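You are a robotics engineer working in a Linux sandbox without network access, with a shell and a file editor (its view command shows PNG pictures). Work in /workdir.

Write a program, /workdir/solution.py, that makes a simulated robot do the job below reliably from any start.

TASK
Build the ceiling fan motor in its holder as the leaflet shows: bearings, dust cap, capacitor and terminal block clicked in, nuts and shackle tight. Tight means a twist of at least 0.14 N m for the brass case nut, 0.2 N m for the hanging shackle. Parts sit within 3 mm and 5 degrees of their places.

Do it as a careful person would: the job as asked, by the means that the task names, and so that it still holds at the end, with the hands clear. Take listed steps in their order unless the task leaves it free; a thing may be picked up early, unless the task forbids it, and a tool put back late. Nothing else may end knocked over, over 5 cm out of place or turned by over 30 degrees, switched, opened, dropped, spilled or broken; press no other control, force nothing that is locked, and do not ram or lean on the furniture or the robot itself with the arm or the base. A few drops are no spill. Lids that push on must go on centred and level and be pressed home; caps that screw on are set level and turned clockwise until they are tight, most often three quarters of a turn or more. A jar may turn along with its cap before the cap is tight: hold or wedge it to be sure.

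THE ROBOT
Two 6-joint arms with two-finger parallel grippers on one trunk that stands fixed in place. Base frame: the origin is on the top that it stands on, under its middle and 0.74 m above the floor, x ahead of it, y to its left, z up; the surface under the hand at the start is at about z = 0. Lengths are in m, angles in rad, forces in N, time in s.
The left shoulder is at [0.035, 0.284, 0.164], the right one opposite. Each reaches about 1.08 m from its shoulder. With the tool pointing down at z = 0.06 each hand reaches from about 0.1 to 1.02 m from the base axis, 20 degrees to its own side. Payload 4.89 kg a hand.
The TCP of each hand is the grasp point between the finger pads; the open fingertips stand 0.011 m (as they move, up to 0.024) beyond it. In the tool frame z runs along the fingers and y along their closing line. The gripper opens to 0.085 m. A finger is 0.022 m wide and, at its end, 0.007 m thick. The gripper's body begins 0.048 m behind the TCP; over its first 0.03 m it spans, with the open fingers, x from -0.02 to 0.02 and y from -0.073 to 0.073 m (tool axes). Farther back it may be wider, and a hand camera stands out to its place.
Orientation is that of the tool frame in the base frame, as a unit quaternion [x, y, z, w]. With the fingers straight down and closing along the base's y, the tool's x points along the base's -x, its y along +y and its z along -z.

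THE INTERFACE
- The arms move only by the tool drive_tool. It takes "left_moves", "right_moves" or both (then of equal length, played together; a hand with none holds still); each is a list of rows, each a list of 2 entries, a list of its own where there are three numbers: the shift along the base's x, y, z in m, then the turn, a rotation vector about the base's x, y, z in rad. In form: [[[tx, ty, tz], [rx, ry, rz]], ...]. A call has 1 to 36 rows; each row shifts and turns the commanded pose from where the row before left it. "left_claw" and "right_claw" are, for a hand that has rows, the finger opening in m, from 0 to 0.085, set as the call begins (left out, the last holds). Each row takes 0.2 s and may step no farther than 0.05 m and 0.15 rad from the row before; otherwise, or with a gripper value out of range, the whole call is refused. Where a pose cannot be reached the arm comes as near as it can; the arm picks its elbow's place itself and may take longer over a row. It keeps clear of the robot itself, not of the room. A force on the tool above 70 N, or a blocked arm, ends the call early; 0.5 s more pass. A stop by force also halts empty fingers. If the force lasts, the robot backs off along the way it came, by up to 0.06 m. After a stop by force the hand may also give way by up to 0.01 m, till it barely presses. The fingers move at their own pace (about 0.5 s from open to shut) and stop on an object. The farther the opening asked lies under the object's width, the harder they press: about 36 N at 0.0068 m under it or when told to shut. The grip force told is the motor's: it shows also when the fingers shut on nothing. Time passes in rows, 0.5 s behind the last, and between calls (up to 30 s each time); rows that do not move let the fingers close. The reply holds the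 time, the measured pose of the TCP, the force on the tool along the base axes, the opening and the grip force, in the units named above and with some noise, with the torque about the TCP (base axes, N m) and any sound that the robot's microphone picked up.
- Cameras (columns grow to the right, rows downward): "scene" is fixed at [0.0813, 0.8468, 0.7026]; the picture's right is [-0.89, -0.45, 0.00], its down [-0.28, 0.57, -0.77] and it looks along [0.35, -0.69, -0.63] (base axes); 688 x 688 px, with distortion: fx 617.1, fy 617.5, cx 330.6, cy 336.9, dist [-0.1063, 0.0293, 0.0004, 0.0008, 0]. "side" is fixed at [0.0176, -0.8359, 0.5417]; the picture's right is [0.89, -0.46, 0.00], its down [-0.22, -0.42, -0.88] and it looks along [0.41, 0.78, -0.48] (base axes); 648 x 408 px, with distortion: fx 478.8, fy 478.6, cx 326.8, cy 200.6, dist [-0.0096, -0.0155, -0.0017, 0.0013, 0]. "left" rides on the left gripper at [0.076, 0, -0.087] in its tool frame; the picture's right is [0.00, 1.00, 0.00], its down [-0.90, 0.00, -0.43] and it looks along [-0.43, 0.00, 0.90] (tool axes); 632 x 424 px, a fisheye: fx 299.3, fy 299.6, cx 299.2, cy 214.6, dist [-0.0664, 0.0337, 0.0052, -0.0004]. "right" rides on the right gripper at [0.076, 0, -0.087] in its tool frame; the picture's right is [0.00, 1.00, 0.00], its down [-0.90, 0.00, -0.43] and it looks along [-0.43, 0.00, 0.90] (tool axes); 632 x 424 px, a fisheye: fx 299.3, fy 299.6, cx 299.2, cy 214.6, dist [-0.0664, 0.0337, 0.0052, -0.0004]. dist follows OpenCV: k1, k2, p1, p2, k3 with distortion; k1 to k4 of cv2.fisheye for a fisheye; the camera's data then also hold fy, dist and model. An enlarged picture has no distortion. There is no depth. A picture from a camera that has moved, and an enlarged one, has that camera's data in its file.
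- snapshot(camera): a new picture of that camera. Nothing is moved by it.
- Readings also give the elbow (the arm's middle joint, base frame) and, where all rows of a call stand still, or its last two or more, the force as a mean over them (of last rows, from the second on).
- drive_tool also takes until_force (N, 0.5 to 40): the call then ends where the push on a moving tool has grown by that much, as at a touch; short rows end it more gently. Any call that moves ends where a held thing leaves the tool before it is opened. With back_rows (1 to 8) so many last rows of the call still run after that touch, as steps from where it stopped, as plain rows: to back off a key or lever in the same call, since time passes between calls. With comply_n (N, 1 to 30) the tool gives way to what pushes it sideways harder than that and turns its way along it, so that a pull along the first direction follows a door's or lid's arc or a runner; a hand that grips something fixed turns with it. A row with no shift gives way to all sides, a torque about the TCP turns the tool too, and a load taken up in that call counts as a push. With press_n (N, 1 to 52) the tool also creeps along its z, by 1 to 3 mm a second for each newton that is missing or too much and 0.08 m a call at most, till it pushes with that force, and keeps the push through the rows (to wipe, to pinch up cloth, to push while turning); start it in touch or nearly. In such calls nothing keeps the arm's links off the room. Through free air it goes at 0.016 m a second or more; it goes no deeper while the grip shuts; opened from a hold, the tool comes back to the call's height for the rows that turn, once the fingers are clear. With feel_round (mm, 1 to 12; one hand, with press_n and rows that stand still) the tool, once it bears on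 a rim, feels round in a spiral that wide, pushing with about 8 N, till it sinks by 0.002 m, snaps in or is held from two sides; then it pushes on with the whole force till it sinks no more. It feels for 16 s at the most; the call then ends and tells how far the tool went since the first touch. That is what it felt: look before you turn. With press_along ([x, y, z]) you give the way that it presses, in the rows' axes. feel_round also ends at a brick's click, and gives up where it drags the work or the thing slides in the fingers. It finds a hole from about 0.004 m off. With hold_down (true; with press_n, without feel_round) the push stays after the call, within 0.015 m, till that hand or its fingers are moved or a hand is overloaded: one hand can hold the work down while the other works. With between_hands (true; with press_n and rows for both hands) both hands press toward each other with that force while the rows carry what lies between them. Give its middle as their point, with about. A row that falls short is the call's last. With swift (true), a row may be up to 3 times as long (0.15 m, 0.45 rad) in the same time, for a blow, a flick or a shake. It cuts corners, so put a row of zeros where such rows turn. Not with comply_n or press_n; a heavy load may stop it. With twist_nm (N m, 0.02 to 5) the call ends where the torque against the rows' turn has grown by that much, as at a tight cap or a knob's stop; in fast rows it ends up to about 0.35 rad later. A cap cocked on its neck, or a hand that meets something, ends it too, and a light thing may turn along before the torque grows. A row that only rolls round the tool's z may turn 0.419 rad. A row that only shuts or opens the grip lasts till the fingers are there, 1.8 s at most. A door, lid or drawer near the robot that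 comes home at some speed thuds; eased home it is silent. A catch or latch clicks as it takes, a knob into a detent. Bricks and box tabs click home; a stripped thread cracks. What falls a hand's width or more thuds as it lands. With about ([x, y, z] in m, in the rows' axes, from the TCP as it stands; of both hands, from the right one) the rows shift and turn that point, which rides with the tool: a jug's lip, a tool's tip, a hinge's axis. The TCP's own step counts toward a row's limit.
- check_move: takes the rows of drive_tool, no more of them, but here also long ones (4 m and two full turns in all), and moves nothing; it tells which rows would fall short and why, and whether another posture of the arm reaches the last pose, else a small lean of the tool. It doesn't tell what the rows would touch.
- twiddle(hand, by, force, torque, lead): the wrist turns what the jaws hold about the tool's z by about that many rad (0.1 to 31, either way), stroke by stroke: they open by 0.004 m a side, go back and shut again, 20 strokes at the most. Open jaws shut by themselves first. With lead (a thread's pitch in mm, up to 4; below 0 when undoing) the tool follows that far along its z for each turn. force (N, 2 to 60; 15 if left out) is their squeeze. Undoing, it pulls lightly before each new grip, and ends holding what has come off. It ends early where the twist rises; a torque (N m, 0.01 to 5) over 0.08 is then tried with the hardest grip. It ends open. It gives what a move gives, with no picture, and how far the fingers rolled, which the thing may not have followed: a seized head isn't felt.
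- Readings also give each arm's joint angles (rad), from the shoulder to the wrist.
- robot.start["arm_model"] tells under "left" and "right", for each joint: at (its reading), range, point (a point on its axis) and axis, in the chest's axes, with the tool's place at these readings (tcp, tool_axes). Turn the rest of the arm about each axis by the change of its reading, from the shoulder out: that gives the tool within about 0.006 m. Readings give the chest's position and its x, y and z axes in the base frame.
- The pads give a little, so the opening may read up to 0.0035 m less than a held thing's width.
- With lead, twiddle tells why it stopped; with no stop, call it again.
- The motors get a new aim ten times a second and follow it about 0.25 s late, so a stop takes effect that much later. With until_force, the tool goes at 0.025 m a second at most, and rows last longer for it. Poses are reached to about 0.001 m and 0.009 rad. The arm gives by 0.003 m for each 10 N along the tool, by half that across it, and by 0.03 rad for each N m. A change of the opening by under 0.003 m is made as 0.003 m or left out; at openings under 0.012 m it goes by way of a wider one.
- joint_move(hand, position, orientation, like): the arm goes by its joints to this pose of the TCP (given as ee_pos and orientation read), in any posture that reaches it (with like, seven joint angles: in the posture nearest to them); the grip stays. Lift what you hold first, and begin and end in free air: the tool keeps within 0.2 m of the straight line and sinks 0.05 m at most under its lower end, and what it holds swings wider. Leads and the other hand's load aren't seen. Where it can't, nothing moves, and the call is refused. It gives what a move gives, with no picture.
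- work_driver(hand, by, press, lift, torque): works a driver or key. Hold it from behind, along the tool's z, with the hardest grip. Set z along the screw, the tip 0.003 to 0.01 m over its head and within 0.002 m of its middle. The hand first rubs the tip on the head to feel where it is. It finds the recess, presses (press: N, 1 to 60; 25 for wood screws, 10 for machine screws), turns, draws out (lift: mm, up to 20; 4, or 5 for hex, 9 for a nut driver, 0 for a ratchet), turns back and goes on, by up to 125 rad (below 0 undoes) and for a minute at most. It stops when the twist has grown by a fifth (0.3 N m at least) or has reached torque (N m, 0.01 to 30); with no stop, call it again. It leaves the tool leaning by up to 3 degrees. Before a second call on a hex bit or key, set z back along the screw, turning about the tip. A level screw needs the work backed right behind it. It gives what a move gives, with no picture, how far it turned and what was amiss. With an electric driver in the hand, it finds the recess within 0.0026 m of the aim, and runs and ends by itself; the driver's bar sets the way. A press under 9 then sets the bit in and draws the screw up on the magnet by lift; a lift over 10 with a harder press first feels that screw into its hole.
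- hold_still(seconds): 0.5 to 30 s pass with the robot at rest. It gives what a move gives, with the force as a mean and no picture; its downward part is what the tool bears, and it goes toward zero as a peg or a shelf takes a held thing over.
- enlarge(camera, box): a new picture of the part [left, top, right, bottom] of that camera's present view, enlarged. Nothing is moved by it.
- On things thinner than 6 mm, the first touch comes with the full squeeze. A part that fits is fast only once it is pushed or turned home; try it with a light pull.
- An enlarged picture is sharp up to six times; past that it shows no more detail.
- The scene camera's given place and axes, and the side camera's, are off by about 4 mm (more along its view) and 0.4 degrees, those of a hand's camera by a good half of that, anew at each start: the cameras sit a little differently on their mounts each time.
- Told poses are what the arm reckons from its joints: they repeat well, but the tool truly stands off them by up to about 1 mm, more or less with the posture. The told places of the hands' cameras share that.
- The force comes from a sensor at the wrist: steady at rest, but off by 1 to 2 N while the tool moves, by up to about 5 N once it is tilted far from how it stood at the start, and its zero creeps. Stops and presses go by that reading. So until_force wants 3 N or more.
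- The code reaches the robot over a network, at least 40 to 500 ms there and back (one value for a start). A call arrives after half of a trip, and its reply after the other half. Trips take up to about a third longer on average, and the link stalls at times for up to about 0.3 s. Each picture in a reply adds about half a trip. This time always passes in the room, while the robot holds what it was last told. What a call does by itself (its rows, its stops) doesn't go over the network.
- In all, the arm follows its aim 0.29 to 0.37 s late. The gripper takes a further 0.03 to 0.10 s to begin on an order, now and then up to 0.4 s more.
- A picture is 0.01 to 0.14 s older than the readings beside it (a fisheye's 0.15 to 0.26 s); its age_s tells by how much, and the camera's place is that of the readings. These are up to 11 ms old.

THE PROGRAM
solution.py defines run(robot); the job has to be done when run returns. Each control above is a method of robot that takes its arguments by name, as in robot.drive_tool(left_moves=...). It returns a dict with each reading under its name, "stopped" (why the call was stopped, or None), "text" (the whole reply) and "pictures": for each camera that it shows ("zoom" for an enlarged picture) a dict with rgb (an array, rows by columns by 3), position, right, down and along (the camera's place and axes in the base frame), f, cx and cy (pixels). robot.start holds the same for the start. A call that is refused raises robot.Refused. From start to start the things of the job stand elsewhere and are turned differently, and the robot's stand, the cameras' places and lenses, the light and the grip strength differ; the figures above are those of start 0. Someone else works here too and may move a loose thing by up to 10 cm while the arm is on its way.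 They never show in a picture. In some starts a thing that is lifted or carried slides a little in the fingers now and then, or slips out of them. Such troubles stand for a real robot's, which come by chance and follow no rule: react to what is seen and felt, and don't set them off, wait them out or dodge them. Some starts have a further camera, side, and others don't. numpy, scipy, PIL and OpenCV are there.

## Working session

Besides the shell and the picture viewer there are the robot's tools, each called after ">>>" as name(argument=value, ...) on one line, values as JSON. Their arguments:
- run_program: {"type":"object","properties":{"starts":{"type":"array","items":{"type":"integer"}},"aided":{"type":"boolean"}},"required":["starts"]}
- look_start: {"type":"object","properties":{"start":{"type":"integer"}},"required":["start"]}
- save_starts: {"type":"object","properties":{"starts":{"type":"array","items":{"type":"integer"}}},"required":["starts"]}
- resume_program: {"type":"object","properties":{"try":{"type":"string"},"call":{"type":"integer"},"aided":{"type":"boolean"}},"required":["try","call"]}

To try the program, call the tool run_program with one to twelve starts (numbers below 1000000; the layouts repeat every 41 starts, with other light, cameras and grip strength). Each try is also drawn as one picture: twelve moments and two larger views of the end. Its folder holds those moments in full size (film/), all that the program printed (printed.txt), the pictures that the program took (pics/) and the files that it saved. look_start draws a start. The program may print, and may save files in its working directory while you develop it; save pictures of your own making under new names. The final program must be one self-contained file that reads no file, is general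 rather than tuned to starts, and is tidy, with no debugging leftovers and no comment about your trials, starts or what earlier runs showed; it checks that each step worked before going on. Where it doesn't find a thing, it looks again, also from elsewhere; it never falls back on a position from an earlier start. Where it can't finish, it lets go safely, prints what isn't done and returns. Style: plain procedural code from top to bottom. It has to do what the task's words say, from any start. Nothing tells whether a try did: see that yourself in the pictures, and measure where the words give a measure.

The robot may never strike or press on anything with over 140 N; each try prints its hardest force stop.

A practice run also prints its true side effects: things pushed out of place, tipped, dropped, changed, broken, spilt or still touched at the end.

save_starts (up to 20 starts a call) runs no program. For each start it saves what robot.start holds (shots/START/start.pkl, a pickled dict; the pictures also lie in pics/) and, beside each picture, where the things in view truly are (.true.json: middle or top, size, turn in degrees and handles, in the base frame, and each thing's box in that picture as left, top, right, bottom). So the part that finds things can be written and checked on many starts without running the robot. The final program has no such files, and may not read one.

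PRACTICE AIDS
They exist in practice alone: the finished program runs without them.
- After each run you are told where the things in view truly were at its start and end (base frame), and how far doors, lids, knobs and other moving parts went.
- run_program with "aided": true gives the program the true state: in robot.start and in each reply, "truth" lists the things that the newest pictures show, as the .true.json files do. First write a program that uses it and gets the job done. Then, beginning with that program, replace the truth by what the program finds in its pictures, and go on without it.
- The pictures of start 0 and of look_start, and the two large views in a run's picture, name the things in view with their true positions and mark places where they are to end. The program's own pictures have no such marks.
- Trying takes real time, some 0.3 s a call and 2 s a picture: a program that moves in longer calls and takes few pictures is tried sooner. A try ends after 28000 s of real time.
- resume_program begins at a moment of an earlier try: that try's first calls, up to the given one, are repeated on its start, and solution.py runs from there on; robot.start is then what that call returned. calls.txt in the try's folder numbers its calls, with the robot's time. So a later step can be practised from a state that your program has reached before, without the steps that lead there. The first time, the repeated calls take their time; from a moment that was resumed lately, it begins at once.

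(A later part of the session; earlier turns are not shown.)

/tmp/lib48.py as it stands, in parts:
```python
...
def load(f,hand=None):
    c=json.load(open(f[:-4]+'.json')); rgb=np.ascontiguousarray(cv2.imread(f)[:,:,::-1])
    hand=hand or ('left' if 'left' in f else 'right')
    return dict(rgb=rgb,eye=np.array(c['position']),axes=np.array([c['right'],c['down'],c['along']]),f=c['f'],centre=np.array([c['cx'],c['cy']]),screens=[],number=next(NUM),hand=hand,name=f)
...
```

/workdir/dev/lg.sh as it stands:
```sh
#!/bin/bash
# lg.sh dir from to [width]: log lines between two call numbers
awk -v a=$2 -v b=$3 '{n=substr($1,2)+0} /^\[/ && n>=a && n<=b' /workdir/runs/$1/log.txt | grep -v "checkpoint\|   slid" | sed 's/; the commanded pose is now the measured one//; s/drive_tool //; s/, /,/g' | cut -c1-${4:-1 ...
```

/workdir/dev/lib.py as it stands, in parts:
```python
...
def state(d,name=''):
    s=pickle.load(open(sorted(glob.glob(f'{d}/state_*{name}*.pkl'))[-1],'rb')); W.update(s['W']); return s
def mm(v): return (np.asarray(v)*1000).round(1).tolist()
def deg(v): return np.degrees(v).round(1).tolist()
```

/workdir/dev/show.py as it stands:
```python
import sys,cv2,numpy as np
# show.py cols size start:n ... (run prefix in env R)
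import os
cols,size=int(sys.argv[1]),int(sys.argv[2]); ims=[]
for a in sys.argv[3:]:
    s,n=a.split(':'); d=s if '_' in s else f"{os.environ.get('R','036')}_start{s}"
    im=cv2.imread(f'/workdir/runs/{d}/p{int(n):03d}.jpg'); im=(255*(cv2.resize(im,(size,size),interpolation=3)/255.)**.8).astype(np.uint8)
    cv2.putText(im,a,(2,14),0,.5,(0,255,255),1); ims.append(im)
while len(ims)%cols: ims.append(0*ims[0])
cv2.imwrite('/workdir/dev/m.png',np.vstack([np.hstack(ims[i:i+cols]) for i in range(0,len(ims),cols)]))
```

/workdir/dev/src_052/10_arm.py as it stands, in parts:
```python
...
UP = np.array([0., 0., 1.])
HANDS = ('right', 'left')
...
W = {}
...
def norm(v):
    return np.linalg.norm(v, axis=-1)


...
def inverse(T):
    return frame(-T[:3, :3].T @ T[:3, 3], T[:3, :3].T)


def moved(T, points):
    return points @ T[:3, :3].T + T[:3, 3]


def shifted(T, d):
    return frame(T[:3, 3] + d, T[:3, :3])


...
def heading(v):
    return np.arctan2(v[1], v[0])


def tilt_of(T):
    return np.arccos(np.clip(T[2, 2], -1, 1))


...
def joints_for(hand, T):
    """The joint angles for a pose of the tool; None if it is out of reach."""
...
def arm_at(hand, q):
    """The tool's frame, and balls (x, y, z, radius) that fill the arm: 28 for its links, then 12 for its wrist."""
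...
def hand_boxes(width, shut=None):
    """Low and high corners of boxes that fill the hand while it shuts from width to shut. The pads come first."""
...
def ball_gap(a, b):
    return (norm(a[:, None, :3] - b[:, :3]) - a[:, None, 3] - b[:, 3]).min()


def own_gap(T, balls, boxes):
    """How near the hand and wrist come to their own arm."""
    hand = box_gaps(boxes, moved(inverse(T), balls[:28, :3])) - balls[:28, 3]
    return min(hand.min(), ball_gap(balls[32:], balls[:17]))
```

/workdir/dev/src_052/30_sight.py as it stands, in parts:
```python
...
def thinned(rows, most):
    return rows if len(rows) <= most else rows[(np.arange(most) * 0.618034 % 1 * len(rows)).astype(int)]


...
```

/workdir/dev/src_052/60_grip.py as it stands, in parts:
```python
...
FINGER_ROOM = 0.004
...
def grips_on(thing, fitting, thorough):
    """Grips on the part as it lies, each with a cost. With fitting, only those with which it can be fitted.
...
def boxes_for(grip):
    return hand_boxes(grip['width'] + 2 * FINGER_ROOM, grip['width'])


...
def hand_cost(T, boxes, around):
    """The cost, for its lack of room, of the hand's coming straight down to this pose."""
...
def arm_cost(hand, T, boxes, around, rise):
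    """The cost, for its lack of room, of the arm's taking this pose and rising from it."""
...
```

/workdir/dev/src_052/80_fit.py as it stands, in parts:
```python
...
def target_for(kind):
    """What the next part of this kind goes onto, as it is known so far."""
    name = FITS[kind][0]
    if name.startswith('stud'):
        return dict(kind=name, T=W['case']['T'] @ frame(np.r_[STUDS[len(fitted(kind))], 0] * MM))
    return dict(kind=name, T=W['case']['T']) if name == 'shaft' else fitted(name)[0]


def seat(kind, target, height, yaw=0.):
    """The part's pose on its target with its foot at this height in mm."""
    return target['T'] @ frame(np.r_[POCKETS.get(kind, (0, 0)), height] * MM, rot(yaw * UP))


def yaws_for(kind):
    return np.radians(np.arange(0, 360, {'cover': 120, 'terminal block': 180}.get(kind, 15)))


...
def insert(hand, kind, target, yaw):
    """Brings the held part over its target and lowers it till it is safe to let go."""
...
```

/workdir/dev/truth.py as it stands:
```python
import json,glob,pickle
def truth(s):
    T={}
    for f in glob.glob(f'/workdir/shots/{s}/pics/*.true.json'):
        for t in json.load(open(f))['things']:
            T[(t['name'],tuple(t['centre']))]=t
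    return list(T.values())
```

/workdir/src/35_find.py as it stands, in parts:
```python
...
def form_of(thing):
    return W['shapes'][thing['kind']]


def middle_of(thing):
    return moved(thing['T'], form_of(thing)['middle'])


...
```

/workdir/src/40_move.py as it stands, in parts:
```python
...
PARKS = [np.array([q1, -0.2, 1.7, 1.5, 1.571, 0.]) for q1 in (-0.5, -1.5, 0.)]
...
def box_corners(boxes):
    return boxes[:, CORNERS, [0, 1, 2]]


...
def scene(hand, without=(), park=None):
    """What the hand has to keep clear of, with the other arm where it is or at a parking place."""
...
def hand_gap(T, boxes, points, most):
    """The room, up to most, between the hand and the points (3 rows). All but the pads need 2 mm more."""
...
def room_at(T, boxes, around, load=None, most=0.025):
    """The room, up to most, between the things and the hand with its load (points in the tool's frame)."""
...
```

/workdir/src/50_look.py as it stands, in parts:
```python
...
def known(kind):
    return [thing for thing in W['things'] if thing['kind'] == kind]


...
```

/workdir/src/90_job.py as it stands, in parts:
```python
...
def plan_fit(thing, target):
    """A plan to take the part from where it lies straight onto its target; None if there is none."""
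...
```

```bash
cd /workdir; dev/lg.sh 053_start26 205 290 | head -50; echo ======24; dev/lg.sh 053_start24 195 330 | head -70; grep -n "70 N\|force" runs/053_start24/log.txt | grep -v until_force | head -5 | cut -c1-300
```

```text
[205 482s] gripped [0.4,-0.3,-0.4] width 43.6 44.0 41.1 [-0.3 -2.8  2.9]
[208 489s] in hand p070 0.52 (0.62,179,[0.1,0.9,0.0],[-0.2,0.0,-0.2]) (0.62,179,[0.1,0.9,-0.0],[-0.3,0.0,-0.3])
[211 504s] slid to 44.0 [ 0.4 -2.3  0.1]
[217 512s] sight cover p071 0.72 [0.2,-0.1,0.0] [-0.4,-0.0,-0.2]
[221 518s] inspect washer -> washer p073 0.87 [420.4,-501.3,20.0] moved 1.9 tilt 0.0 
[221 518s] located washer 73 0.87 [420.4,-501.3,20.0] 0.0
[221 518s] move washer ['right',0,55] 1.21 [420.4,-501.3,19.0]
[223 526s] hover washer p075 [0.91 0.91] here [0.8,-0.5,0.0] [0.0,0.0,-0.1] best [0.8,-0.5,0.0]
[225 532s] corner 55 down -4.9
[226 534s] gripped [0.0,0.4,0.0] width 16.0 16.0 20.6 [ 0.5 -2.2 -0.2]
[229 538s] in hand p076 0.66 (0.73,17,[0.3,0.5,0.2],[-0.0,0.0,-0.0]) (0.77,18,[-3.4,0.4,5.4],[0.1,6.5,0.1])
[231 544s] set down 0.3
[237 553s] inspect washer -> washer p077 0.84 [420.4,-501.2,20.0] moved 0.1 tilt 0.0 
[237 553s] located washer 77 0.84 [420.4,-501.2,20.0] 0.0
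[237 553s] move washer ['right',0,55] 1.21 [420.4,-501.3,19.0]
[239 559s] hover washer p079 [0.91 0.91] here [0.5,-0.3,0.0] [0.0,0.0,0.0] best [0.5,-0.3,0.0]
[241 564s] corner 55 down -4.8
[242 566s] gripped [0.2,0.0,0.2] width 14.8 16.0 19.7 [ 0.7 -2.7 -0.2]
[245 570s] in hand p080 0.51 (0.65,13,[0.4,0.6,0.3],[-0.0,0.0,-0.0]) (0.66,14,[-3.3,0.5,5.8],[0.1,3.6,0.1])
[247 576s] set down 0.2
[253 585s] inspect washer -> washer p081 0.87 [420.6,-501.4,20.0] moved 0.2 tilt 0.0 
[253 585s] located washer 81 0.87 [420.6,-501.4,20.0] 0.0
[253 585s] move washer ['right',0,55] 1.22 [420.6,-501.4,19.0]
[255 590s] hover washer p083 [0.9 0.9] here [0.2,0.1,0.0] [0.0,0.0,-0.0] best [0.2,0.1,0.0]
[257 596s] corner 55 down -5.1
[258 598s] gripped [-0.1,-0.1,-0.2] width 15.6 16.0 20.3 [ 1.  -2.2 -0.4]
[261 602s] in hand p084 0.61 (0.69,16,[0.1,0.7,0.1],[-0.0,0.0,-0.0]) (0.7,15,[-3.5,0.7,5.4],[0.1,8.3,0.1])
[263 607s] set down -0.5
[269 617s] inspect washer -> washer p085 0.85 [420.4,-501.9,20.0] moved 0.5 tilt 0.0 
[269 617s] located washer 85 0.85 [420.4,-501.9,20.0] 0.0
[269 617s] move washer ['right',0,55] 1.2 [420.6,-501.4,19.0]
[271 622s] hover washer p087 [0.9 0.9] here [0.4,-0.1,0.0] [0.0,0.0,-0.0] best [0.4,-0.1,0.0]
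[273 628s] corner 55 down -5.5
[274 630s] gripped [-0.1,0.1,-0.2] width 16.0 16.0 20.5 [ 1.4 -2.   0.2]
[277 634s] in hand p088 0.63 (0.67,15,[-0.0,0.5,-0.0],[0.0,0.0,0.0]) (0.69,16,[-3.6,0.5,5.1],[0.1,6.0,0.1])
[279 639s] set down -0.2
[285 648s] inspect washer -> washer p089 0.85 [419.9,-501.6,20.0] moved 0.7 tilt 0.0 
[285 648s] located washer 89 0.85 [419.9,-501.6,20.0] 0.0
[285 648s] move washer ['right',0,55] 1.21 [420.4,-501.2,19.0]
[287 654s] hover washer p091 [0.9 0.9] here [0.4,-0.3,0.0] [0.0,0.0,0.1] best [0.4,-0.3,0.0]
[289 660s] corner 55 down -4.7
[290 662s] gripped [-0.1,0.3,-0.1] width 14.8 16.0 19.9 [ 1.7 -2.5  0.6]
======24
[196 453s] inspect washer -> washer p066 0.85 [438.1,-309.2,20.0] moved 1.2 tilt 0.0 
[196 453s] located washer 66 0.85 [438.1,-309.2,20.0] 0.0
[196 453s] plan ['right',0,0] 2.36 -90.0
[201 466s] sight stud p068 0.71 [0.1,0.0,-0.1] [-0.0,0.0,0.0]
[204 477s] hover washer p070 [0.93 0.93] here [-0.3,-0.4,0.1] [-0.1,0.0,-0.0] best [-0.3,-0.4,0.1]
[207 483s] gripped [0.3,-0.1,0.1] width 16.1 16.0 17.4 [0.4 0.1 0.4]
[211 495s] in hand p071 0.75 (0.8,24,[-0.3,0.1,-0.2],[-0.0,-0.0,0.0]) (0.8,24,[-0.5,0.1,-0.0],[-0.1,-1.5,-0.0])
[213 500s] slid to 60.9 [0.1 0.3 0.2]
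[214 503s] slid to 53.0 [-1.4 -0.4  4.2]
[220 510s] sight washer p072 0.8 [0.1,-0.4,0.7] [-0.1,0.0,0.0]
[225 525s] inspect washer -> washer p074 0.84 [437.7,-401.1,21.0] moved 1.8 tilt 0.0 
[225 525s] located washer 74 0.84 [437.7,-401.1,21.0] 0.0
[225 525s] move washer ['right',0,55] 1.31 [437.7,-401.1,20.0]
[227 533s] hover washer p076 [0.91 0.91] here [0.3,-0.6,-0.0] [0.0,0.0,-0.0] best [0.3,-0.6,-0.0]
[229 538s] corner 55 down -5.0
[230 540s] gripped [0.1,0.1,0.1] width 14.8 16.0 15.5 [1.3 0.2 1.1]
[233 543s] in hand p077 0.23 (0.68,14,[1.4,0.3,1.1],[-0.0,-0.0,-0.0]) (0.7,19,[-0.7,0.3,4.2],[-0.0,-0.1,-0.0])
[235 548s] set down 0.2
[241 557s] inspect washer -> washer p078 0.82 [438.4,-400.7,21.0] moved 0.9 tilt 0.0 
[241 557s] located washer 78 0.82 [438.4,-400.7,21.0] 0.0
[241 557s] move washer ['right',0,55] 1.31 [438.4,-400.7,20.0]
[243 563s] hover washer p080 [0.92 0.92] here [0.3,-0.2,-0.0] [0.0,0.0,-0.1] best [0.3,-0.2,-0.0]
[245 568s] corner 55 down -4.4
[246 570s] gripped [0.0,0.5,0.0] width 14.8 16.0 17.4 [1.3 0.1 1.2]
[249 573s] in hand p081 0.62 (0.72,15,[0.5,-0.1,0.3],[-0.0,0.0,-0.0]) (0.75,19,[-3.4,0.1,5.8],[0.0,0.4,0.0])
[251 578s] set down -0.3
[257 587s] inspect washer -> washer p082 0.79 [438.3,-400.9,21.0] moved 0.2 tilt 0.0 
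[257 587s] located washer 82 0.79 [438.3,-400.9,21.0] 0.0
[257 587s] move washer ['right',0,55] 1.29 [438.4,-400.7,20.0]
[259 593s] hover washer p084 [0.91 0.91] here [0.3,-0.3,-0.0] [0.0,0.0,-0.0] best [0.3,-0.3,-0.0]
[261 598s] corner 55 down -5.0
[262 600s] gripped [0.0,0.3,0.0] width 14.8 16.0 16.7 [1.2 0.5 1.4]
[265 603s] in hand p085 0.63 (0.7,14,[0.4,0.3,0.3],[0.0,0.0,0.0]) (0.74,19,[-3.4,0.4,5.7],[0.0,-1.2,0.0])
[267 608s] set down -0.2
[273 617s] inspect washer -> washer p086 0.84 [438.2,-401.1,21.0] moved 0.4 tilt 0.0 
[273 617s] located washer 86 0.84 [438.2,-401.1,21.0] 0.0
[273 617s] move washer ['right',0,55] 1.29 [438.4,-400.7,20.0]
[275 622s] hover washer p088 [0.91 0.91] here [0.4,-0.3,-0.0] [-0.0,0.0,-0.0] best [0.4,-0.3,-0.0]
[277 628s] corner 55 down -5.2
[278 629s] gripped [-0.2,0.0,-0.3] width 14.8 16.0 15.1 [1.1 0.2 0.7]
[281 632s] in hand p089 0.74 (0.74,16,[-0.0,0.2,-0.0],[-0.0,-0.0,-0.0]) (0.77,18,[-3.7,0.3,5.1],[0.0,1.0,0.0])
[283 637s] set down 0.0
[289 646s] inspect washer -> washer p090 0.76 [438.2,-401.1,21.0] moved 0.5 tilt 0.0 
[289 646s] located washer 90 0.76 [438.2,-401.1,21.0] 0.0
[289 646s] move washer ['right',0,55] 1.29 [438.4,-400.7,20.0]
[291 651s] hover washer p092 [0.92 0.92] here [0.4,-0.1,-0.0] [0.0,0.0,-0.0] best [0.4,-0.1,0.0]
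[293 657s] corner 55 down -5.2
[294 659s] gripped [-0.1,-0.4,-0.1] width 14.8 16.0 16.0 [ 0.9 -0.1  0.7]
[297 662s] in hand p093 0.74 (0.76,17,[0.2,0.0,0.1],[-0.0,-0.0,-0.0]) (0.79,21,[-3.6,0.1,5.4],[0.0,-0.1,-0.0])
[299 667s] set down -0.2
[305 676s] inspect washer -> washer p094 0.83 [438.1,-400.5,21.0] moved 0.4 tilt 0.0 
[305 676s] located washer 94 0.83 [438.1,-400.5,21.0] 0.0
[305 676s] move washer ['right',0,55] 1.28 [438.4,-400.7,20.0]
[307 681s] hover washer p096 [0.91 0.91] here [0.5,-0.0,-0.0] [0.0,0.0,-0.0] best [0.5,-0.0,-0.0]
[309 687s] corner 55 down -4.8
[310 688s] gripped [0.0,0.0,0.0] width 14.8 16.0 16.2 [1.2 0.3 0.7]
[313 691s] in hand p097 0.75 (0.74,15,[-0.1,-0.3,-0.0],[-0.0,-0.0,-0.0]) (0.78,19,[-3.7,-0.2,5.1],[0.0,-0.1,0.0])
[315 696s] set down -0.2
[317 700s] TROUBLE the washer cannot be stood up 
[321 706s] inspect washer -> washer p098 0.82 [438.4,-400.5,21.2] moved 0.3 tilt 4.7 
[321 706s] located washer 98 0.82 [438.4,-400.5,21.2] 4.7
[321 706s] move washer ['right',0,55] 2.08 [438.4,-400.5,20.2]
[323 716s] hover washer p100 [0.95 0.95] here [0.1,0.2,-0.0] [-0.0,-0.0,0.0] best [0.1,0.2,-0.0]
[325 722s] corner 55 down -4.6
[326 724s] gripped [-0.0,0.2,-0.0] width 14.8 16.0 16.5 [-1.8  0.2  1.5]
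[329 731s] in hand p101 0.73 (0.74,15,[0.0,0.1,0.0],[-0.0,-0.0,-0.0]) (0.77,18,[-3.6,0.3,5.2],[-0.1,2.6,-0.1])
16:[76 203s]    drive_tool {'press_n': 32, 'press_along': [0, 0, -1]} -> ['heard: snap', 'stops so far: 1, the hardest at 70 N', 'stopped in row 7 (right hand): the force on the tool passed its limit at 70 N (the readings are from after the stop); the commanded pose is now the measured one'] [364.2,
17:[77 205s]    drive_tool {'press_n': 32, 'press_along': [0, 0, -1]} -> ['stops so far: 1, the hardest at 70 N'] [364.1, -19.2, 55.0] F [-6.8, -4.8, 29.5] M [-0.1, 0.19, -0.01] w 0.0185
155:[372 826s]    drive_tool {'press_n': 8, 'feel_round': 3, 'press_along': [0, 0, -1]} -> ['the right tool went since the first touch: [-0.0002, -0.0006, -0.0104]', 'stops so far: 1, the hardest at 70 N', 'stopped in row 4 (right hand): it sank and bears again, or is held from two sides; the comman
219:[500 1123s]    drive_tool {'twist_nm': 0.14, 'right_claw': 0.0} -> ['stops so far: 1, the hardest at 70 N', 'stopped in row 6 (right hand): the torque grew by the amount asked; the commanded pose is now the measured one'] [438.0, -20.3, 93.8] F [-0.3, 0.4, 1.0] M [-0.03, -0.05, -0.07] w 0.0192
302:[631 1434s]    drive_tool {'twist_nm': 0.14, 'right_claw': 0.0} -> ['stops so far: 1, the hardest at 70 N', 'stopped in row 6 (right hand): the torque grew by the amount asked; the commanded pose is now the measured one'] [329.7, 43.1, 94.2] F [0.6, 0.8, 0.0] M [0.0, 0.03, -0.02] w 0.0192
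```

```bash
cd /workdir; dev/lg.sh 053_start24 329 380 | head -40; dev/lg.sh 053_start24 70 80 | cut -c1-330; cat > dev/t74.py <<'E'
exec(open('/workdir/dev/lib.py').read())
def log(*a): print(*a)
def why(d,st,kind,near):
    s=state('/workdir/runs/'+d,st)
    W['reading']={h+'_joint angles':np.insert(PARKS[0],2,0) for h in HANDS}
    th=min([t for t in known(kind) if t.get('loose')],key=lambda t:norm(middle_of(t)[:2]-near))
    print(d,mm(middle_of(th)),deg(tilt_of(th['T'])),'case',mm(W['case']['T'][:3,3]))
    print([(t['kind'],mm(middle_of(t))) for t in W['things'] if norm(middle_of(t)-middle_of(th))<0.16])
    return th
if __name__=='__main__':
  for d,st,near in (('053_start26','0313',(0.42,-0.5)),('053_start24','0317',(0.438,-0.4))):
    th=why(d,st,'washer',near)
    for t in known('tray'): print('tray',np.round(t['T'],4), mm(moved(inverse(t['T']),middle_of(th))))
    target=target_for('washer'); print(plan_fit(th,target) is not None)
    gs=grips_on(th,True,False); print(len(gs)); around=scene('right',[th],0)
    own=np.float32(thinned(form_of(th)['cloud'], 1500).T)
    rows=[]
    for g in gs:
        T=g['T']@g['G']; b=boxes_for(g)
        rows.append((room_at(T,b,around,most=0.01),g['lean'],round(float(np.degrees(heading(T[:3,1])))),round(hand_cost(T,b,around),2),round(arm_cost('right',T,b,around,0.03),2),mm(moved(T,box_corners(b[:2]))[...,2].min())))
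    for r in sorted(rows,reverse=True)[:12]: print(mm(r[0]),r[1:])
E
python3 dev/t74.py
```

```text
[329 731s] in hand p101 0.73 (0.74,15,[0.0,0.1,0.0],[-0.0,-0.0,-0.0]) (0.77,18,[-3.6,0.3,5.2],[-0.1,2.6,-0.1])
[331 737s] set down -0.5
[337 746s] inspect washer -> washer p102 0.78 [438.2,-401.0,21.0] moved 0.6 tilt 0.0 
[337 746s] located washer 102 0.78 [438.2,-401.0,21.0] 0.0
[337 746s] move washer ['right',0,55] 1.28 [438.4,-400.5,20.2]
[339 751s] hover washer p104 [0.91 0.91] here [0.5,-0.2,-0.0] [0.0,0.0,-0.0] best [0.5,-0.2,-0.0]
[341 756s] corner 55 down -5.4
[342 758s] gripped [0.1,-0.1,0.1] width 14.8 16.0 16.7 [ 1.  -0.3  0.7]
[345 761s] in hand p105 0.72 (0.72,15,[0.2,0.3,0.1],[-0.0,-0.0,-0.0]) (0.76,19,[-3.5,0.4,5.4],[0.0,-1.4,-0.0])
[347 766s] set down -0.1
[353 775s] inspect washer -> washer p106 0.83 [438.4,-399.8,21.0] moved 0.8 tilt 0.0 
[353 775s] located washer 106 0.83 [438.4,-399.8,21.0] 0.0
[353 775s] plan ['right',0,-10] 3.95 -165.0
[357 782s] sight stud p108 0.66 [0.2,1.1,-0.3] [-0.0,-0.0,-0.8]
[360 795s] hover washer p110 [0.87 0.87] here [-0.3,0.2,0.1] [0.0,0.0,0.0] best [-0.3,0.2,0.0]
[363 802s] gripped [-0.2,0.0,0.4] width 14.8 16.0 15.6 [-0.4  0.4  0.1]
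[367 816s] in hand p111 0.83 (0.86,26,[-0.2,0.1,-0.1],[-0.1,-0.0,0.0]) (0.81,26,[2.1,0.1,-3.4],[-0.7,1.7,0.1])
[370 821s] slid to 62.1 [-0.5  0.1  1.2]
[371 823s] slid to 61.9 [-0.1  0.6  0.7]
[372 826s]    {'press_n': 8,'feel_round': 3,'press_along': [0,0,-1]} -> ['the right tool went since the first touch: [-0.0002,-0.0006,-0.0104]','stops so far: 1,the hardest at 70 N','stopped
[372 826s] felt [-0.3,-0.4,-10.7]
[373 827s] slid to 51.2 [-0.7  0.   1. ]
[379 834s] sight washer p112 0.73 [0.0,-0.5,0.5] [-0.4,-0.2,0.1]
[70 191s] press pose [1.5,1.5,1.5,1.5,1.5,1.5,1.5,1.5,1.5] 0.0 1.5
[74 198s] press touch 1.0
[75 201s]    {'press_n': 18,'press_along': [0,0,-1]} -> [] [365.0,-19.8,56.2] F [-3.0,-2.9,16.4] M [-0.08,0.16,0.03] w 0.0185
[76 203s]    {'press_n': 32,'press_along': [0,0,-1]} -> ['heard: snap','stops so far: 1,the hardest at 70 N','stopped in row 7 (right hand): the force on the tool passed its limit at 70 N (t
[77 205s]    {'press_n': 32,'press_along': [0,0,-1]} -> ['stops so far: 1,the hardest at 70 N'] [364.1,-19.2,55.0] F [-6.8,-4.8,29.5] M [-0.1,0.19,-0.01] w 0.0185
[77 205s] pressed [-0.9,0.7,-0.4]
[80 209s] height after press -0.2 True
053_start26 [419.8, -501.1, 20.0] 0.0 case [363.6, -218.8, 0.0]
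[('blue bearing', [557.2, -558.1, 5.5]), ('tray', [419.7, -548.4, 10.5]), ('washer', [419.8, -501.1, 20.0]), ('washer', [425.9, -594.1, 20.9]), ('washer', [423.0, -548.2, 20.9]), ('stand', [402.4, -392.7, 8.0])]
tray [[ 9.977e-01 -6.710e-02  6.300e-03  4.196e-01]
 [ 6.700e-02  9.977e-01  1.200e-02 -5.485e-01]
 [-7.100e-03 -1.160e-02  9.999e-01 -5.000e-04]
 [ 0.000e+00  0.000e+00  0.000e+00  1.000e+00]] [3.2, 47.1, 21.1]
False
96
3.700000047683716 (20, -180, np.float32(0.4), 0.0, 14.5)
3.5999999046325684 (10, 0, np.float32(0.41), 0.0, 14.6)
3.5999999046325684 (-10, 0, np.float32(0.42), 0.0, 14.7)
3.5999999046325684 (0, 0, np.float32(0.42), 0.0, 14.7)
3.5999999046325684 (10, -180, np.float32(0.42), 0.0, 14.6)
3.5999999046325684 (0, -180, np.float32(0.42), 0.0, 14.7)
3.5999999046325684 (-10, -180, np.float32(0.42), 0.0, 14.7)
3.5 (20, 0, np.float32(0.43), 0.0, 14.5)
2.9000000953674316 (20, 15, np.float32(0.52), 0.0, 14.5)
2.700000047683716 (20, -165, np.float32(0.55), np.float64(0.03), 14.5)
2.0 (10, 15, np.float32(0.73), 0.0, 14.6)
2.0 (0, 15, np.float32(0.73), 0.0, 14.7)
053_start24 [438.4, -400.7, 21.0] 0.0 case [364.7, -21.1, 0.0]
[('tray', [434.7, -357.0, 10.7]), ('washer', [438.4, -400.7, 21.0]), ('washer', [437.4, -356.9, 21.0]), ('sleeve', [340.3, -328.4, 9.3]), ('nut', [548.2, -376.7, 9.8]), ('nut', [395.1, -400.0, 21.8])]
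tray [[ 1.000e+00 -5.100e-03 -3.100e-03  4.347e-01]
 [ 5.200e-03  1.000e+00  8.100e-03 -3.571e-01]
 [ 3.000e-03 -8.200e-03  1.000e+00 -3.000e-04]
 [ 0.000e+00  0.000e+00  0.000e+00  1.000e+00]] [3.5, -43.8, 21.0]
False
96
0.4000000059604645 (20, -150, inf, 0.0, 15.5)
0.4000000059604645 (20, 30, inf, 0.0, 15.5)
0.30000001192092896 (20, -30, inf, 0.0, 15.5)
0.10000000149011612 (10, -165, inf, 0.0, 15.6)
0.10000000149011612 (0, -165, inf, 0.0, 15.7)
0.10000000149011612 (-10, -165, inf, 0.0, 15.7)
0.10000000149011612 (20, -165, inf, 0.0, 15.5)
0.0 (20, 135, inf, 0.0, 15.5)
0.0 (20, 120, inf, 0.0, 15.5)
0.0 (20, 105, inf, 0.0, 15.5)
0.0 (20, 90, inf, 0.0, 15.5)
0.0 (20, 75, inf, 0.0, 15.5)
```

```bash
cd /workdir; cat > dev/t75.py <<'E'
exec(open('/workdir/dev/t74.py').read().split("if __name__")[0])
th=why('053_start26','0313','washer',(0.42,-0.5))
target=target_for('washer'); print(mm(target['T'][:3,3]))
gs=[g for g in grips_on(th,True,False) if abs(heading(g['G'][:3,1]))<0.01 and g['T'][2,2]>0]
for hand in HANDS:
  around=scene(hand,[th],0)
  for g in gs:
    b=boxes_for(g); out=[]
    for yaw in yaws_for('washer'):
        T=seat('washer',target,56,yaw)@g['G']
        h=hand_cost(T,b,around)
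        if h<np.inf: out.append((int(round(np.degrees(heading(T[:3,0])))),round(float(h),2),round(float(arm_cost(hand,T,b,around,0.09)),2)))
    print(hand,g['lean'],out)
g=[g for g in gs if g['lean']==0][0]; b=boxes_for(g); around=scene('right',[th],0)
for yaw in yaws_for('washer'):
    T=seat('washer',target,56,yaw)@g['G']
    if hand_cost(T,b,around)<9:
      for z in (0,0.09):
        P=shifted(T,z*UP); q=joints_for('right',P)
        if q is None: print(deg(heading(T[:3,0])),'no q'); continue
        balls=arm_at('right',q)[1]; others=around['balls']
        print(deg(heading(T[:3,0])),z,np.round(q,2),mm(own_gap(P,balls,b)),mm(ball_gap(balls[4:],others)),mm((around['tree'].query(balls[20:, :3], distance_upper_bound=0.1)[0] - balls[20:, 3]).min()))
E
python3 dev/t75.py
```

```text
053_start26 [419.8, -501.1, 20.0] 0.0 case [363.6, -218.8, 0.0]
[('blue bearing', [557.2, -558.1, 5.5]), ('tray', [419.7, -548.4, 10.5]), ('washer', [419.8, -501.1, 20.0]), ('washer', [425.9, -594.1, 20.9]), ('washer', [423.0, -548.2, 20.9]), ('stand', [402.4, -392.7, 8.0])]
[436.6, -218.7, -0.2]
right -10 [(0, 0.66, inf)]
right 0 [(0, 0.63, inf)]
right 10 []
right 20 []
left -10 [(0, 0.66, 0.0)]
left 0 [(0, 0.63, 0.0)]
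left 10 []
left 20 []
0.1 no q
0.1 no q
```

```bash
cd /workdir; python3 - <<'E'
import pickle
s=pickle.load(open('/workdir/shots/0/start.pkl','rb'))
m=s['arm_model']['right']
print([ (j['range']) for j in (m['joints'] if 'joints' in m else m)] if not isinstance(m,dict) or 'joints' in m else m)
E
cat dev/sim.py; cat > dev/t76.py <<'E'
exec(open('/workdir/dev/t74.py').read().split("if __name__")[0])
th=why('053_start20','0527','nut',(0.21,0.03)); print(np.round(th['T'],3))
own=np.float32(thinned(form_of(th)['cloud'], 1500).T)
for thorough in (False,True):
  gs=grips_on(th,False,thorough); rows=[]
  for hand in HANDS:
    around=scene(hand,[th],1)
    for g in gs:
        T=g['T']@g['G']; b=boxes_for(g)
        rows.append((round(float(room_at(T,b,around,most=0.01))*1000,1),hand,g['lean'],mm(g['width']),np.round(T[:3,2],2),round(hand_cost(T,b,around),2),round(arm_cost(hand,T,b,around,0.03),2),mm(hand_gap(g['G'],hand_boxes(g['width'] + 2 * FINGER_ROOM, g['width'] + 0.003),own,0.002))))
  for r in sorted(rows,key=lambda r:-r[0])[:10]: print(r)
  print()
E
python3 dev/t76.py; R=053 python3 dev/show.py 2 500 20:91 20:92
```

```text
{'at': [0.19775, 0.03944, 0.0, 1.67953, 1.71793, 1.57045, 0.19844], 'range': [[-2.96706, 2.96706], [-1.65806, 1.95477], [0.0, 0.0], [0.03491, 2.86234], [-1.15192, 4.76475], [-2.96706, 2.96706], [-3.05433, 3.05433]], 'point': [[0.06, -0.42, 0.0], [0.0329, -0.2847, 0.0], [0.0329, -0.2847, 0.0], [0.0751, -0.4098, 0.4247], [0.4552, -0.3337, 0.3668], [0.4303, -0.2092, 0.3668], [0.5282, -0.1895, 0.2667]], 'axis': [[0.0, 0.0, 1.0], [-0.1964, 0.9805, 0.0], [0.0, 0.0, 0.0], [-0.1964, 0.9805, 0.0], [0.1964, -0.9805, 0.0], [-0.9805, -0.1964, 0.001], [-0.0011, 0.0001, -1.0]], 'slides': [False, False, False, False, False, False, False], 'tcp': [0.5281, -0.1895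, 0.1247], 'tool_axes': [[-1.0, 0.0008, 0.0011], [0.0008, 1.0, 0.0001], [-0.0011, 0.0001, -1.0]]}
"""Kinematic simulation of the whole program with perfect perception, on random layouts."""
exec(open('/workdir/dev/lib.py').read())
import traceback
DEV=dict(n=0); OUT=[]; S={}
def log(*a):
    if a[0]=='TROUBLE':
        OUT.append(f"!{S['part']}:{a[1]}")
        pickle.dump(dict(W={k:v for k,v in W.items() if k not in('shapes','robot')},S=S),open(f"/tmp/stuck_{S['seed']}_{len(OUT)}.pkl",'wb'))
    if a[0]=='move': OUT.append(f"mv({a[1]})")
    if a[0]=='plan': S['hands']+=a[1][0][0]
    if a[0]=='press pose' and a[3]<0.9: OUT.append(f"press {S['part']} {a[1:]}")
    if os.environ.get('V'): print(*a)
def checkpoint(n): pass
_route=route
def route(hand,A,B,boxes,around,load=None):
    t=time.time(); r=_route(hand,A,B,boxes,around,load); S['route']=max(S.get('route',0),time.time()-t)
    if r is None: S['fail']=(hand,A,B,boxes,around,load)
    return r
def reading():
    r=dict(text='',stopped=None)
    for h in HANDS:
        T=S[h]; q=joints_for(h,T)
        if q is None: OUT.append(f"UNREACH {S['part']} {mm(T[:3,3])}"); q=S[h+'q']
        S[h+'q']=q
        r.update({h+'_ee_pos':T[:3,3].copy(),h+'_orientation':Rotation.from_matrix(T[:3,:3]).as_quat(),h+'_joint angles':np.insert(q,2,0),h+'_width':S[h+'w'],h+'_grasp_force':30,h+'_ft_force':[0,0,0],h+'_torque':[0,0,0.25*(S['rolled']>8)*(S[h+'w']<0.021)]})
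    return r
def call(name,**a):
    for h in HANDS:
        if h+'_claw' in a: S[h+'w']=max(a[h+'_claw'],S['solid']*(h==S.get('worker')))
        for t,r in a.get(h+'_moves',()):
            roll_=norm(np.cross(r,S[h][:3,2]))<0.01
            if norm(np.array(t))>0.05 or norm(np.array(r))>(0.419 if roll_ else 0.15): OUT.append(f"ROW {S['part']} {np.round(t,3)} {np.round(r,2)}")
            S[h]=shifted(turned(S[h],np.array(r,float)),np.array(t,float)); S['rows']+=1
            if 'twist_nm' in a: S['rolled']+=norm(np.array(r))
            if joints_for(h,S[h]) is None: OUT.append(f"unreach {S['part']} {mm(S[h][:3,3])}"); break
    W['reading']=reading(); return W['reading']
def photo(hand,p,size): return dict(eye=moved(S[hand],CAMERA_AT),hand=hand)
def measure_bench(*a): pass
def find(wanted,pics,things): return [dict(S['things'][0],score=.8)] if wanted==['case'] else []
def measure_mount(h,pics): OUT.extend([f'cal{len(pics)}']*(len(pics)<6)); return S['things'][0]['T']
def add_found(wanted,pics): OUT.extend([f'survey{len(pics)}']*(len(pics)<8)); W['things']+=[dict(t) for t in S['things'][2:]]
def inspect(t): close_ups(t,form_of(t)['size']+0.016); return True
def measure(t,pics,rises=0): return .8
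def look_again(*a): pass
def look_in_hand(*a): return False
def holding(h): pass
def gripping(*a): return True
def shut_on(h,k,w): w=w['width']; S.update(solid=w,worker=h,rolled=0); set_fingers(h,0); S['solid']=w*(k in THREADS)
def lower(hand,T,force=5,step=0.002):
    z=0.004*(force<4.5); glide(hand,shifted(T,z*UP),step); return z
def slide_on(hand,kind,target,yaw):
    z=FITS[kind][4]; glide(hand,carrying(hand,seat(kind,target,z,yaw)),0.004); return z-0.01
_make_fast=make_fast
def make_fast(h,t): _make_fast(h,t); S['solid']=0
_wind_up=wind_up
def wind_up(h,room): _wind_up(h,min(room,2.4)); OUT.extend([f'room{room:.1f}']*(room<2.6)); return .3
def layout(seed):
    rng=np.random.default_rng(seed); base=pickle.load(open(f'/workdir/dev/found{seed%13}.pkl','rb'))
    if seed<13: th=base
    else:
        c=np.array([rng.choice([.315,.365]),rng.choice([.03,-.02,-.07,-.12]),0]); d=c-base[0]['T'][:3,3]
        th=[dict(t,T=shifted(t['T'],d)) for t in base if t['kind'] in('case','holder','tray','washer','cover','stand','stator')]
        th.sort(key=lambda t:{'case':0,'holder':1}.get(t['kind'],2)); W['case']=th[0]
        for t in base:
            k=t['kind']
            if k in [x['kind'] for x in th] and k!='nut' or k not in GRIPS: continue
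            way={'nut':ON_SIDE,'capacitor':ON_SIDE,'shackle':ON_SIDE}.get(k,UPRIGHT)
            if k in('spacer','sleeve') and rng.random()<.35: way=ON_SIDE
            if k in('nut','shackle','capacitor') and rng.random()<.1: way=UPRIGHT if k!='nut' or rng.random()<.5 else ON_HEAD
            while 1:
                p=np.array([rng.uniform(.09,.65),c[1]+rng.uniform(-.5,.42),0]); n=dict(kind=k,T=resting(k,rot(rng.uniform(0,6.3)*UP)@rot(way),p),score=.8)
                if SH[k]['size']<.04 and p[1]>c[1] and rng.random()<.7: continue
                cl=cloud_of(n)[:,:2]; r=SH[k]['size']
                if not within_reach(k,p+(r,0,0)) or not within_reach(k,p+(r,r,0)) or not within_reach(k,p+(r,-r,0)) or min(norm(p[:2]-b) for b in((.06,.42),(.06,-.42),(0,0)))<.11+r: continue
                if all(cKDTree(cloud_of(o)[:,:2]).query(cl)[0].min()>.004 and overlap(n,o)<.05 and norm((middle_of(o)-p)[:2])>.7*form_of(o)['size'] for o in th): break
            th.append(n)
    for t in th:
        if t['kind'] in GRIPS: t['loose']=True
    tr=[t for t in th if t['kind']=='tray'][0]; ws=[t for t in th if t['kind']=='washer']; tr['T']=tr['T']@frame((np.mean([moved(inverse(tr['T']),middle_of(w))[0] for w in ws])-.0032,0,0))
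    st=[t for t in th if t['kind']=='stator'][0]
    if not any(t['kind']=='stand' for t in th): st['T'][2,3]=.0043; th.append(dict(kind='stand',T=frame(st['T'][:3,3]*(1,1,0))))
    return th
def simulate(seed):
    OUT.clear(); t0=time.time(); th=layout(seed)
    S.clear(); S.update(seed=seed,things=th,rows=0,rolled=0,solid=0,part='survey',hands='',leftw=.085,rightw=.085,left=frame((.525,.2,.33),downward(np.pi)),right=frame((.528,-.19,.29),downward(np.pi)))
    W.clear(); W.update(shapes=SH,things=[],held={},aim={h:S[h] for h in HANDS},pictured={},misread={h:[np.zeros(3)] for h in HANDS},offset={h:np.zeros(3) for h in HANDS},parked={h:None for h in HANDS},last_seen=np.zeros(3),heard=False,misses=[],awkward=[],perches=[],surroundings=np.array([[2.,0,0]]),wall=.64,layers={},taken=0,reading=reading())
    slow=0
    try:
        W['upset']=False; persist(2,survey)
        for i,k in enumerate(PARTS):
            S['part']=k; t1=time.time()
            try: persist(3,fit_part,k)
            except (Lost,Trouble) as e:
                OUT.append(f'GAVEUP {k}'); W['held'].clear(); S['solid']=0
                c=[t for t in known(k) if t.get('loose')]; t=min(c,key=lambda t:t.get('chosen',0)) if c else dict(kind=k)
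                if not c: W['things'].append(t)
                t.update(T=seat(k,target_for(k),FITS[k][5]),loose=False)
            slow=max(slow,time.time()-t1)
        S['part']='end'; persist(2,withdraw)
    except (Lost,Trouble) as e: OUT.append(f'FATAL {e}')
    except Exception: OUT.append(traceback.format_exc())
    out=[o for i,o in enumerate(OUT) if i==0 or o!=OUT[i-1] and not(o.startswith('unreach') and OUT[i-1].startswith('unreach'))]
    mv=[o[3:6] for o in out if o.startswith('mv')]
    print(seed,mm(th[0]['T'][:2,3]),f"{time.time()-t0:.0f}s/{slow:.0f}",S['hands'],'mv:'+','.join(mv),' | '.join(o for o in out if not o.startswith('mv'))[:int(os.environ.get('N',500))],flush=True)
if __name__=='__main__':
    for a in sys.argv[1:]:
        a=list(map(int,a.split('-')))
        for s in range(a[0],a[-1]+1): simulate(s)
053_start20 [210.6, 30.1, 9.7] 90.0 case [315.7, 30.2, 0.0]
[('case', [315.6, 30.2, 37.2]), ('holder', [314.3, 30.3, 19.5]), ('cover', [315.7, 30.5, 62.5]), ('stator', [314.6, 29.7, 99.7]), ('rotor ring', [315.4, 29.6, 44.0]), ('red bearing', [315.5, 30.3, 26.0]), ('washer', [279.4, 94.0, 49.5]), ('washer', [278.4, -33.5, 49.5]), ('spacer', [315.4, 29.9, 66.8]), ('nut', [210.6, 30.1, 9.7]), ('nut', [279.3, 93.9, 64.5])]
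[[ 0.095 -0.891 -0.443  0.217]
 [ 0.047 -0.441  0.896  0.018]
 [-0.994 -0.106  0.     0.01 ]
 [ 0.     0.     0.     1.   ]]
(0.0, 'right', 60, 28.0, array([ 0.78,  0.38, -0.5 ]), inf, inf, 1.5)
(0.0, 'left', 60, 28.0, array([ 0.78,  0.38, -0.5 ]), inf, inf, 1.5)
(-1.7, 'right', 50, 28.0, array([ 0.69,  0.34, -0.64]), inf, inf, 1.5)
(-1.7, 'right', -50, 28.0, array([ 0.69,  0.34, -0.64]), inf, inf, 1.5)
(-1.7, 'left', 50, 28.0, array([ 0.69,  0.34, -0.64]), inf, inf, 1.5)
(-1.7, 'left', -50, 28.0, array([ 0.69,  0.34, -0.64]), inf, inf, 1.5)
(-1.8, 'right', 0, 28.0, array([-0.,  0., -1.]), inf, 0.0, 1.5)
(-1.8, 'right', 0, 28.0, array([-0.,  0., -1.]), inf, 0.0, 1.5)
(-1.8, 'left', 0, 28.0, array([-0.,  0., -1.]), inf, 0.0, 1.5)
(-1.8, 'left', 0, 28.0, array([-0.,  0., -1.]), inf, 0.0, 1.5)

(0.5, 'right', 30, 28.0, array([ 0.45,  0.22, -0.87]), inf, inf, 1.5)
(0.5, 'right', -30, 28.0, array([ 0.45,  0.22, -0.87]), inf, inf, 1.5)
(0.5, 'left', 30, 28.0, array([ 0.45,  0.22, -0.87]), inf, inf, 1.5)
(0.5, 'left', -30, 28.0, array([ 0.45,  0.22, -0.87]), inf, inf, 1.5)
(0.3, 'right', 10, 28.0, array([ 0.16,  0.08, -0.98]), inf, 0.0, 1.5)
(0.3, 'right', 60, 28.0, array([ 0.78,  0.38, -0.5 ]), inf, inf, 1.5)
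(0.3, 'right', -10, 28.0, array([ 0.16,  0.08, -0.98]), inf, np.float64(0.1), 1.5)
(0.3, 'left', 10, 28.0, array([ 0.16,  0.08, -0.98]), inf, 0.0, 1.5)
(0.3, 'left', 60, 28.0, array([ 0.78,  0.38, -0.5 ]), inf, inf, 1.5)
(0.3, 'left', -10, 28.0, array([ 0.16,  0.08, -0.98]), inf, np.float64(0.1), 1.5)
```

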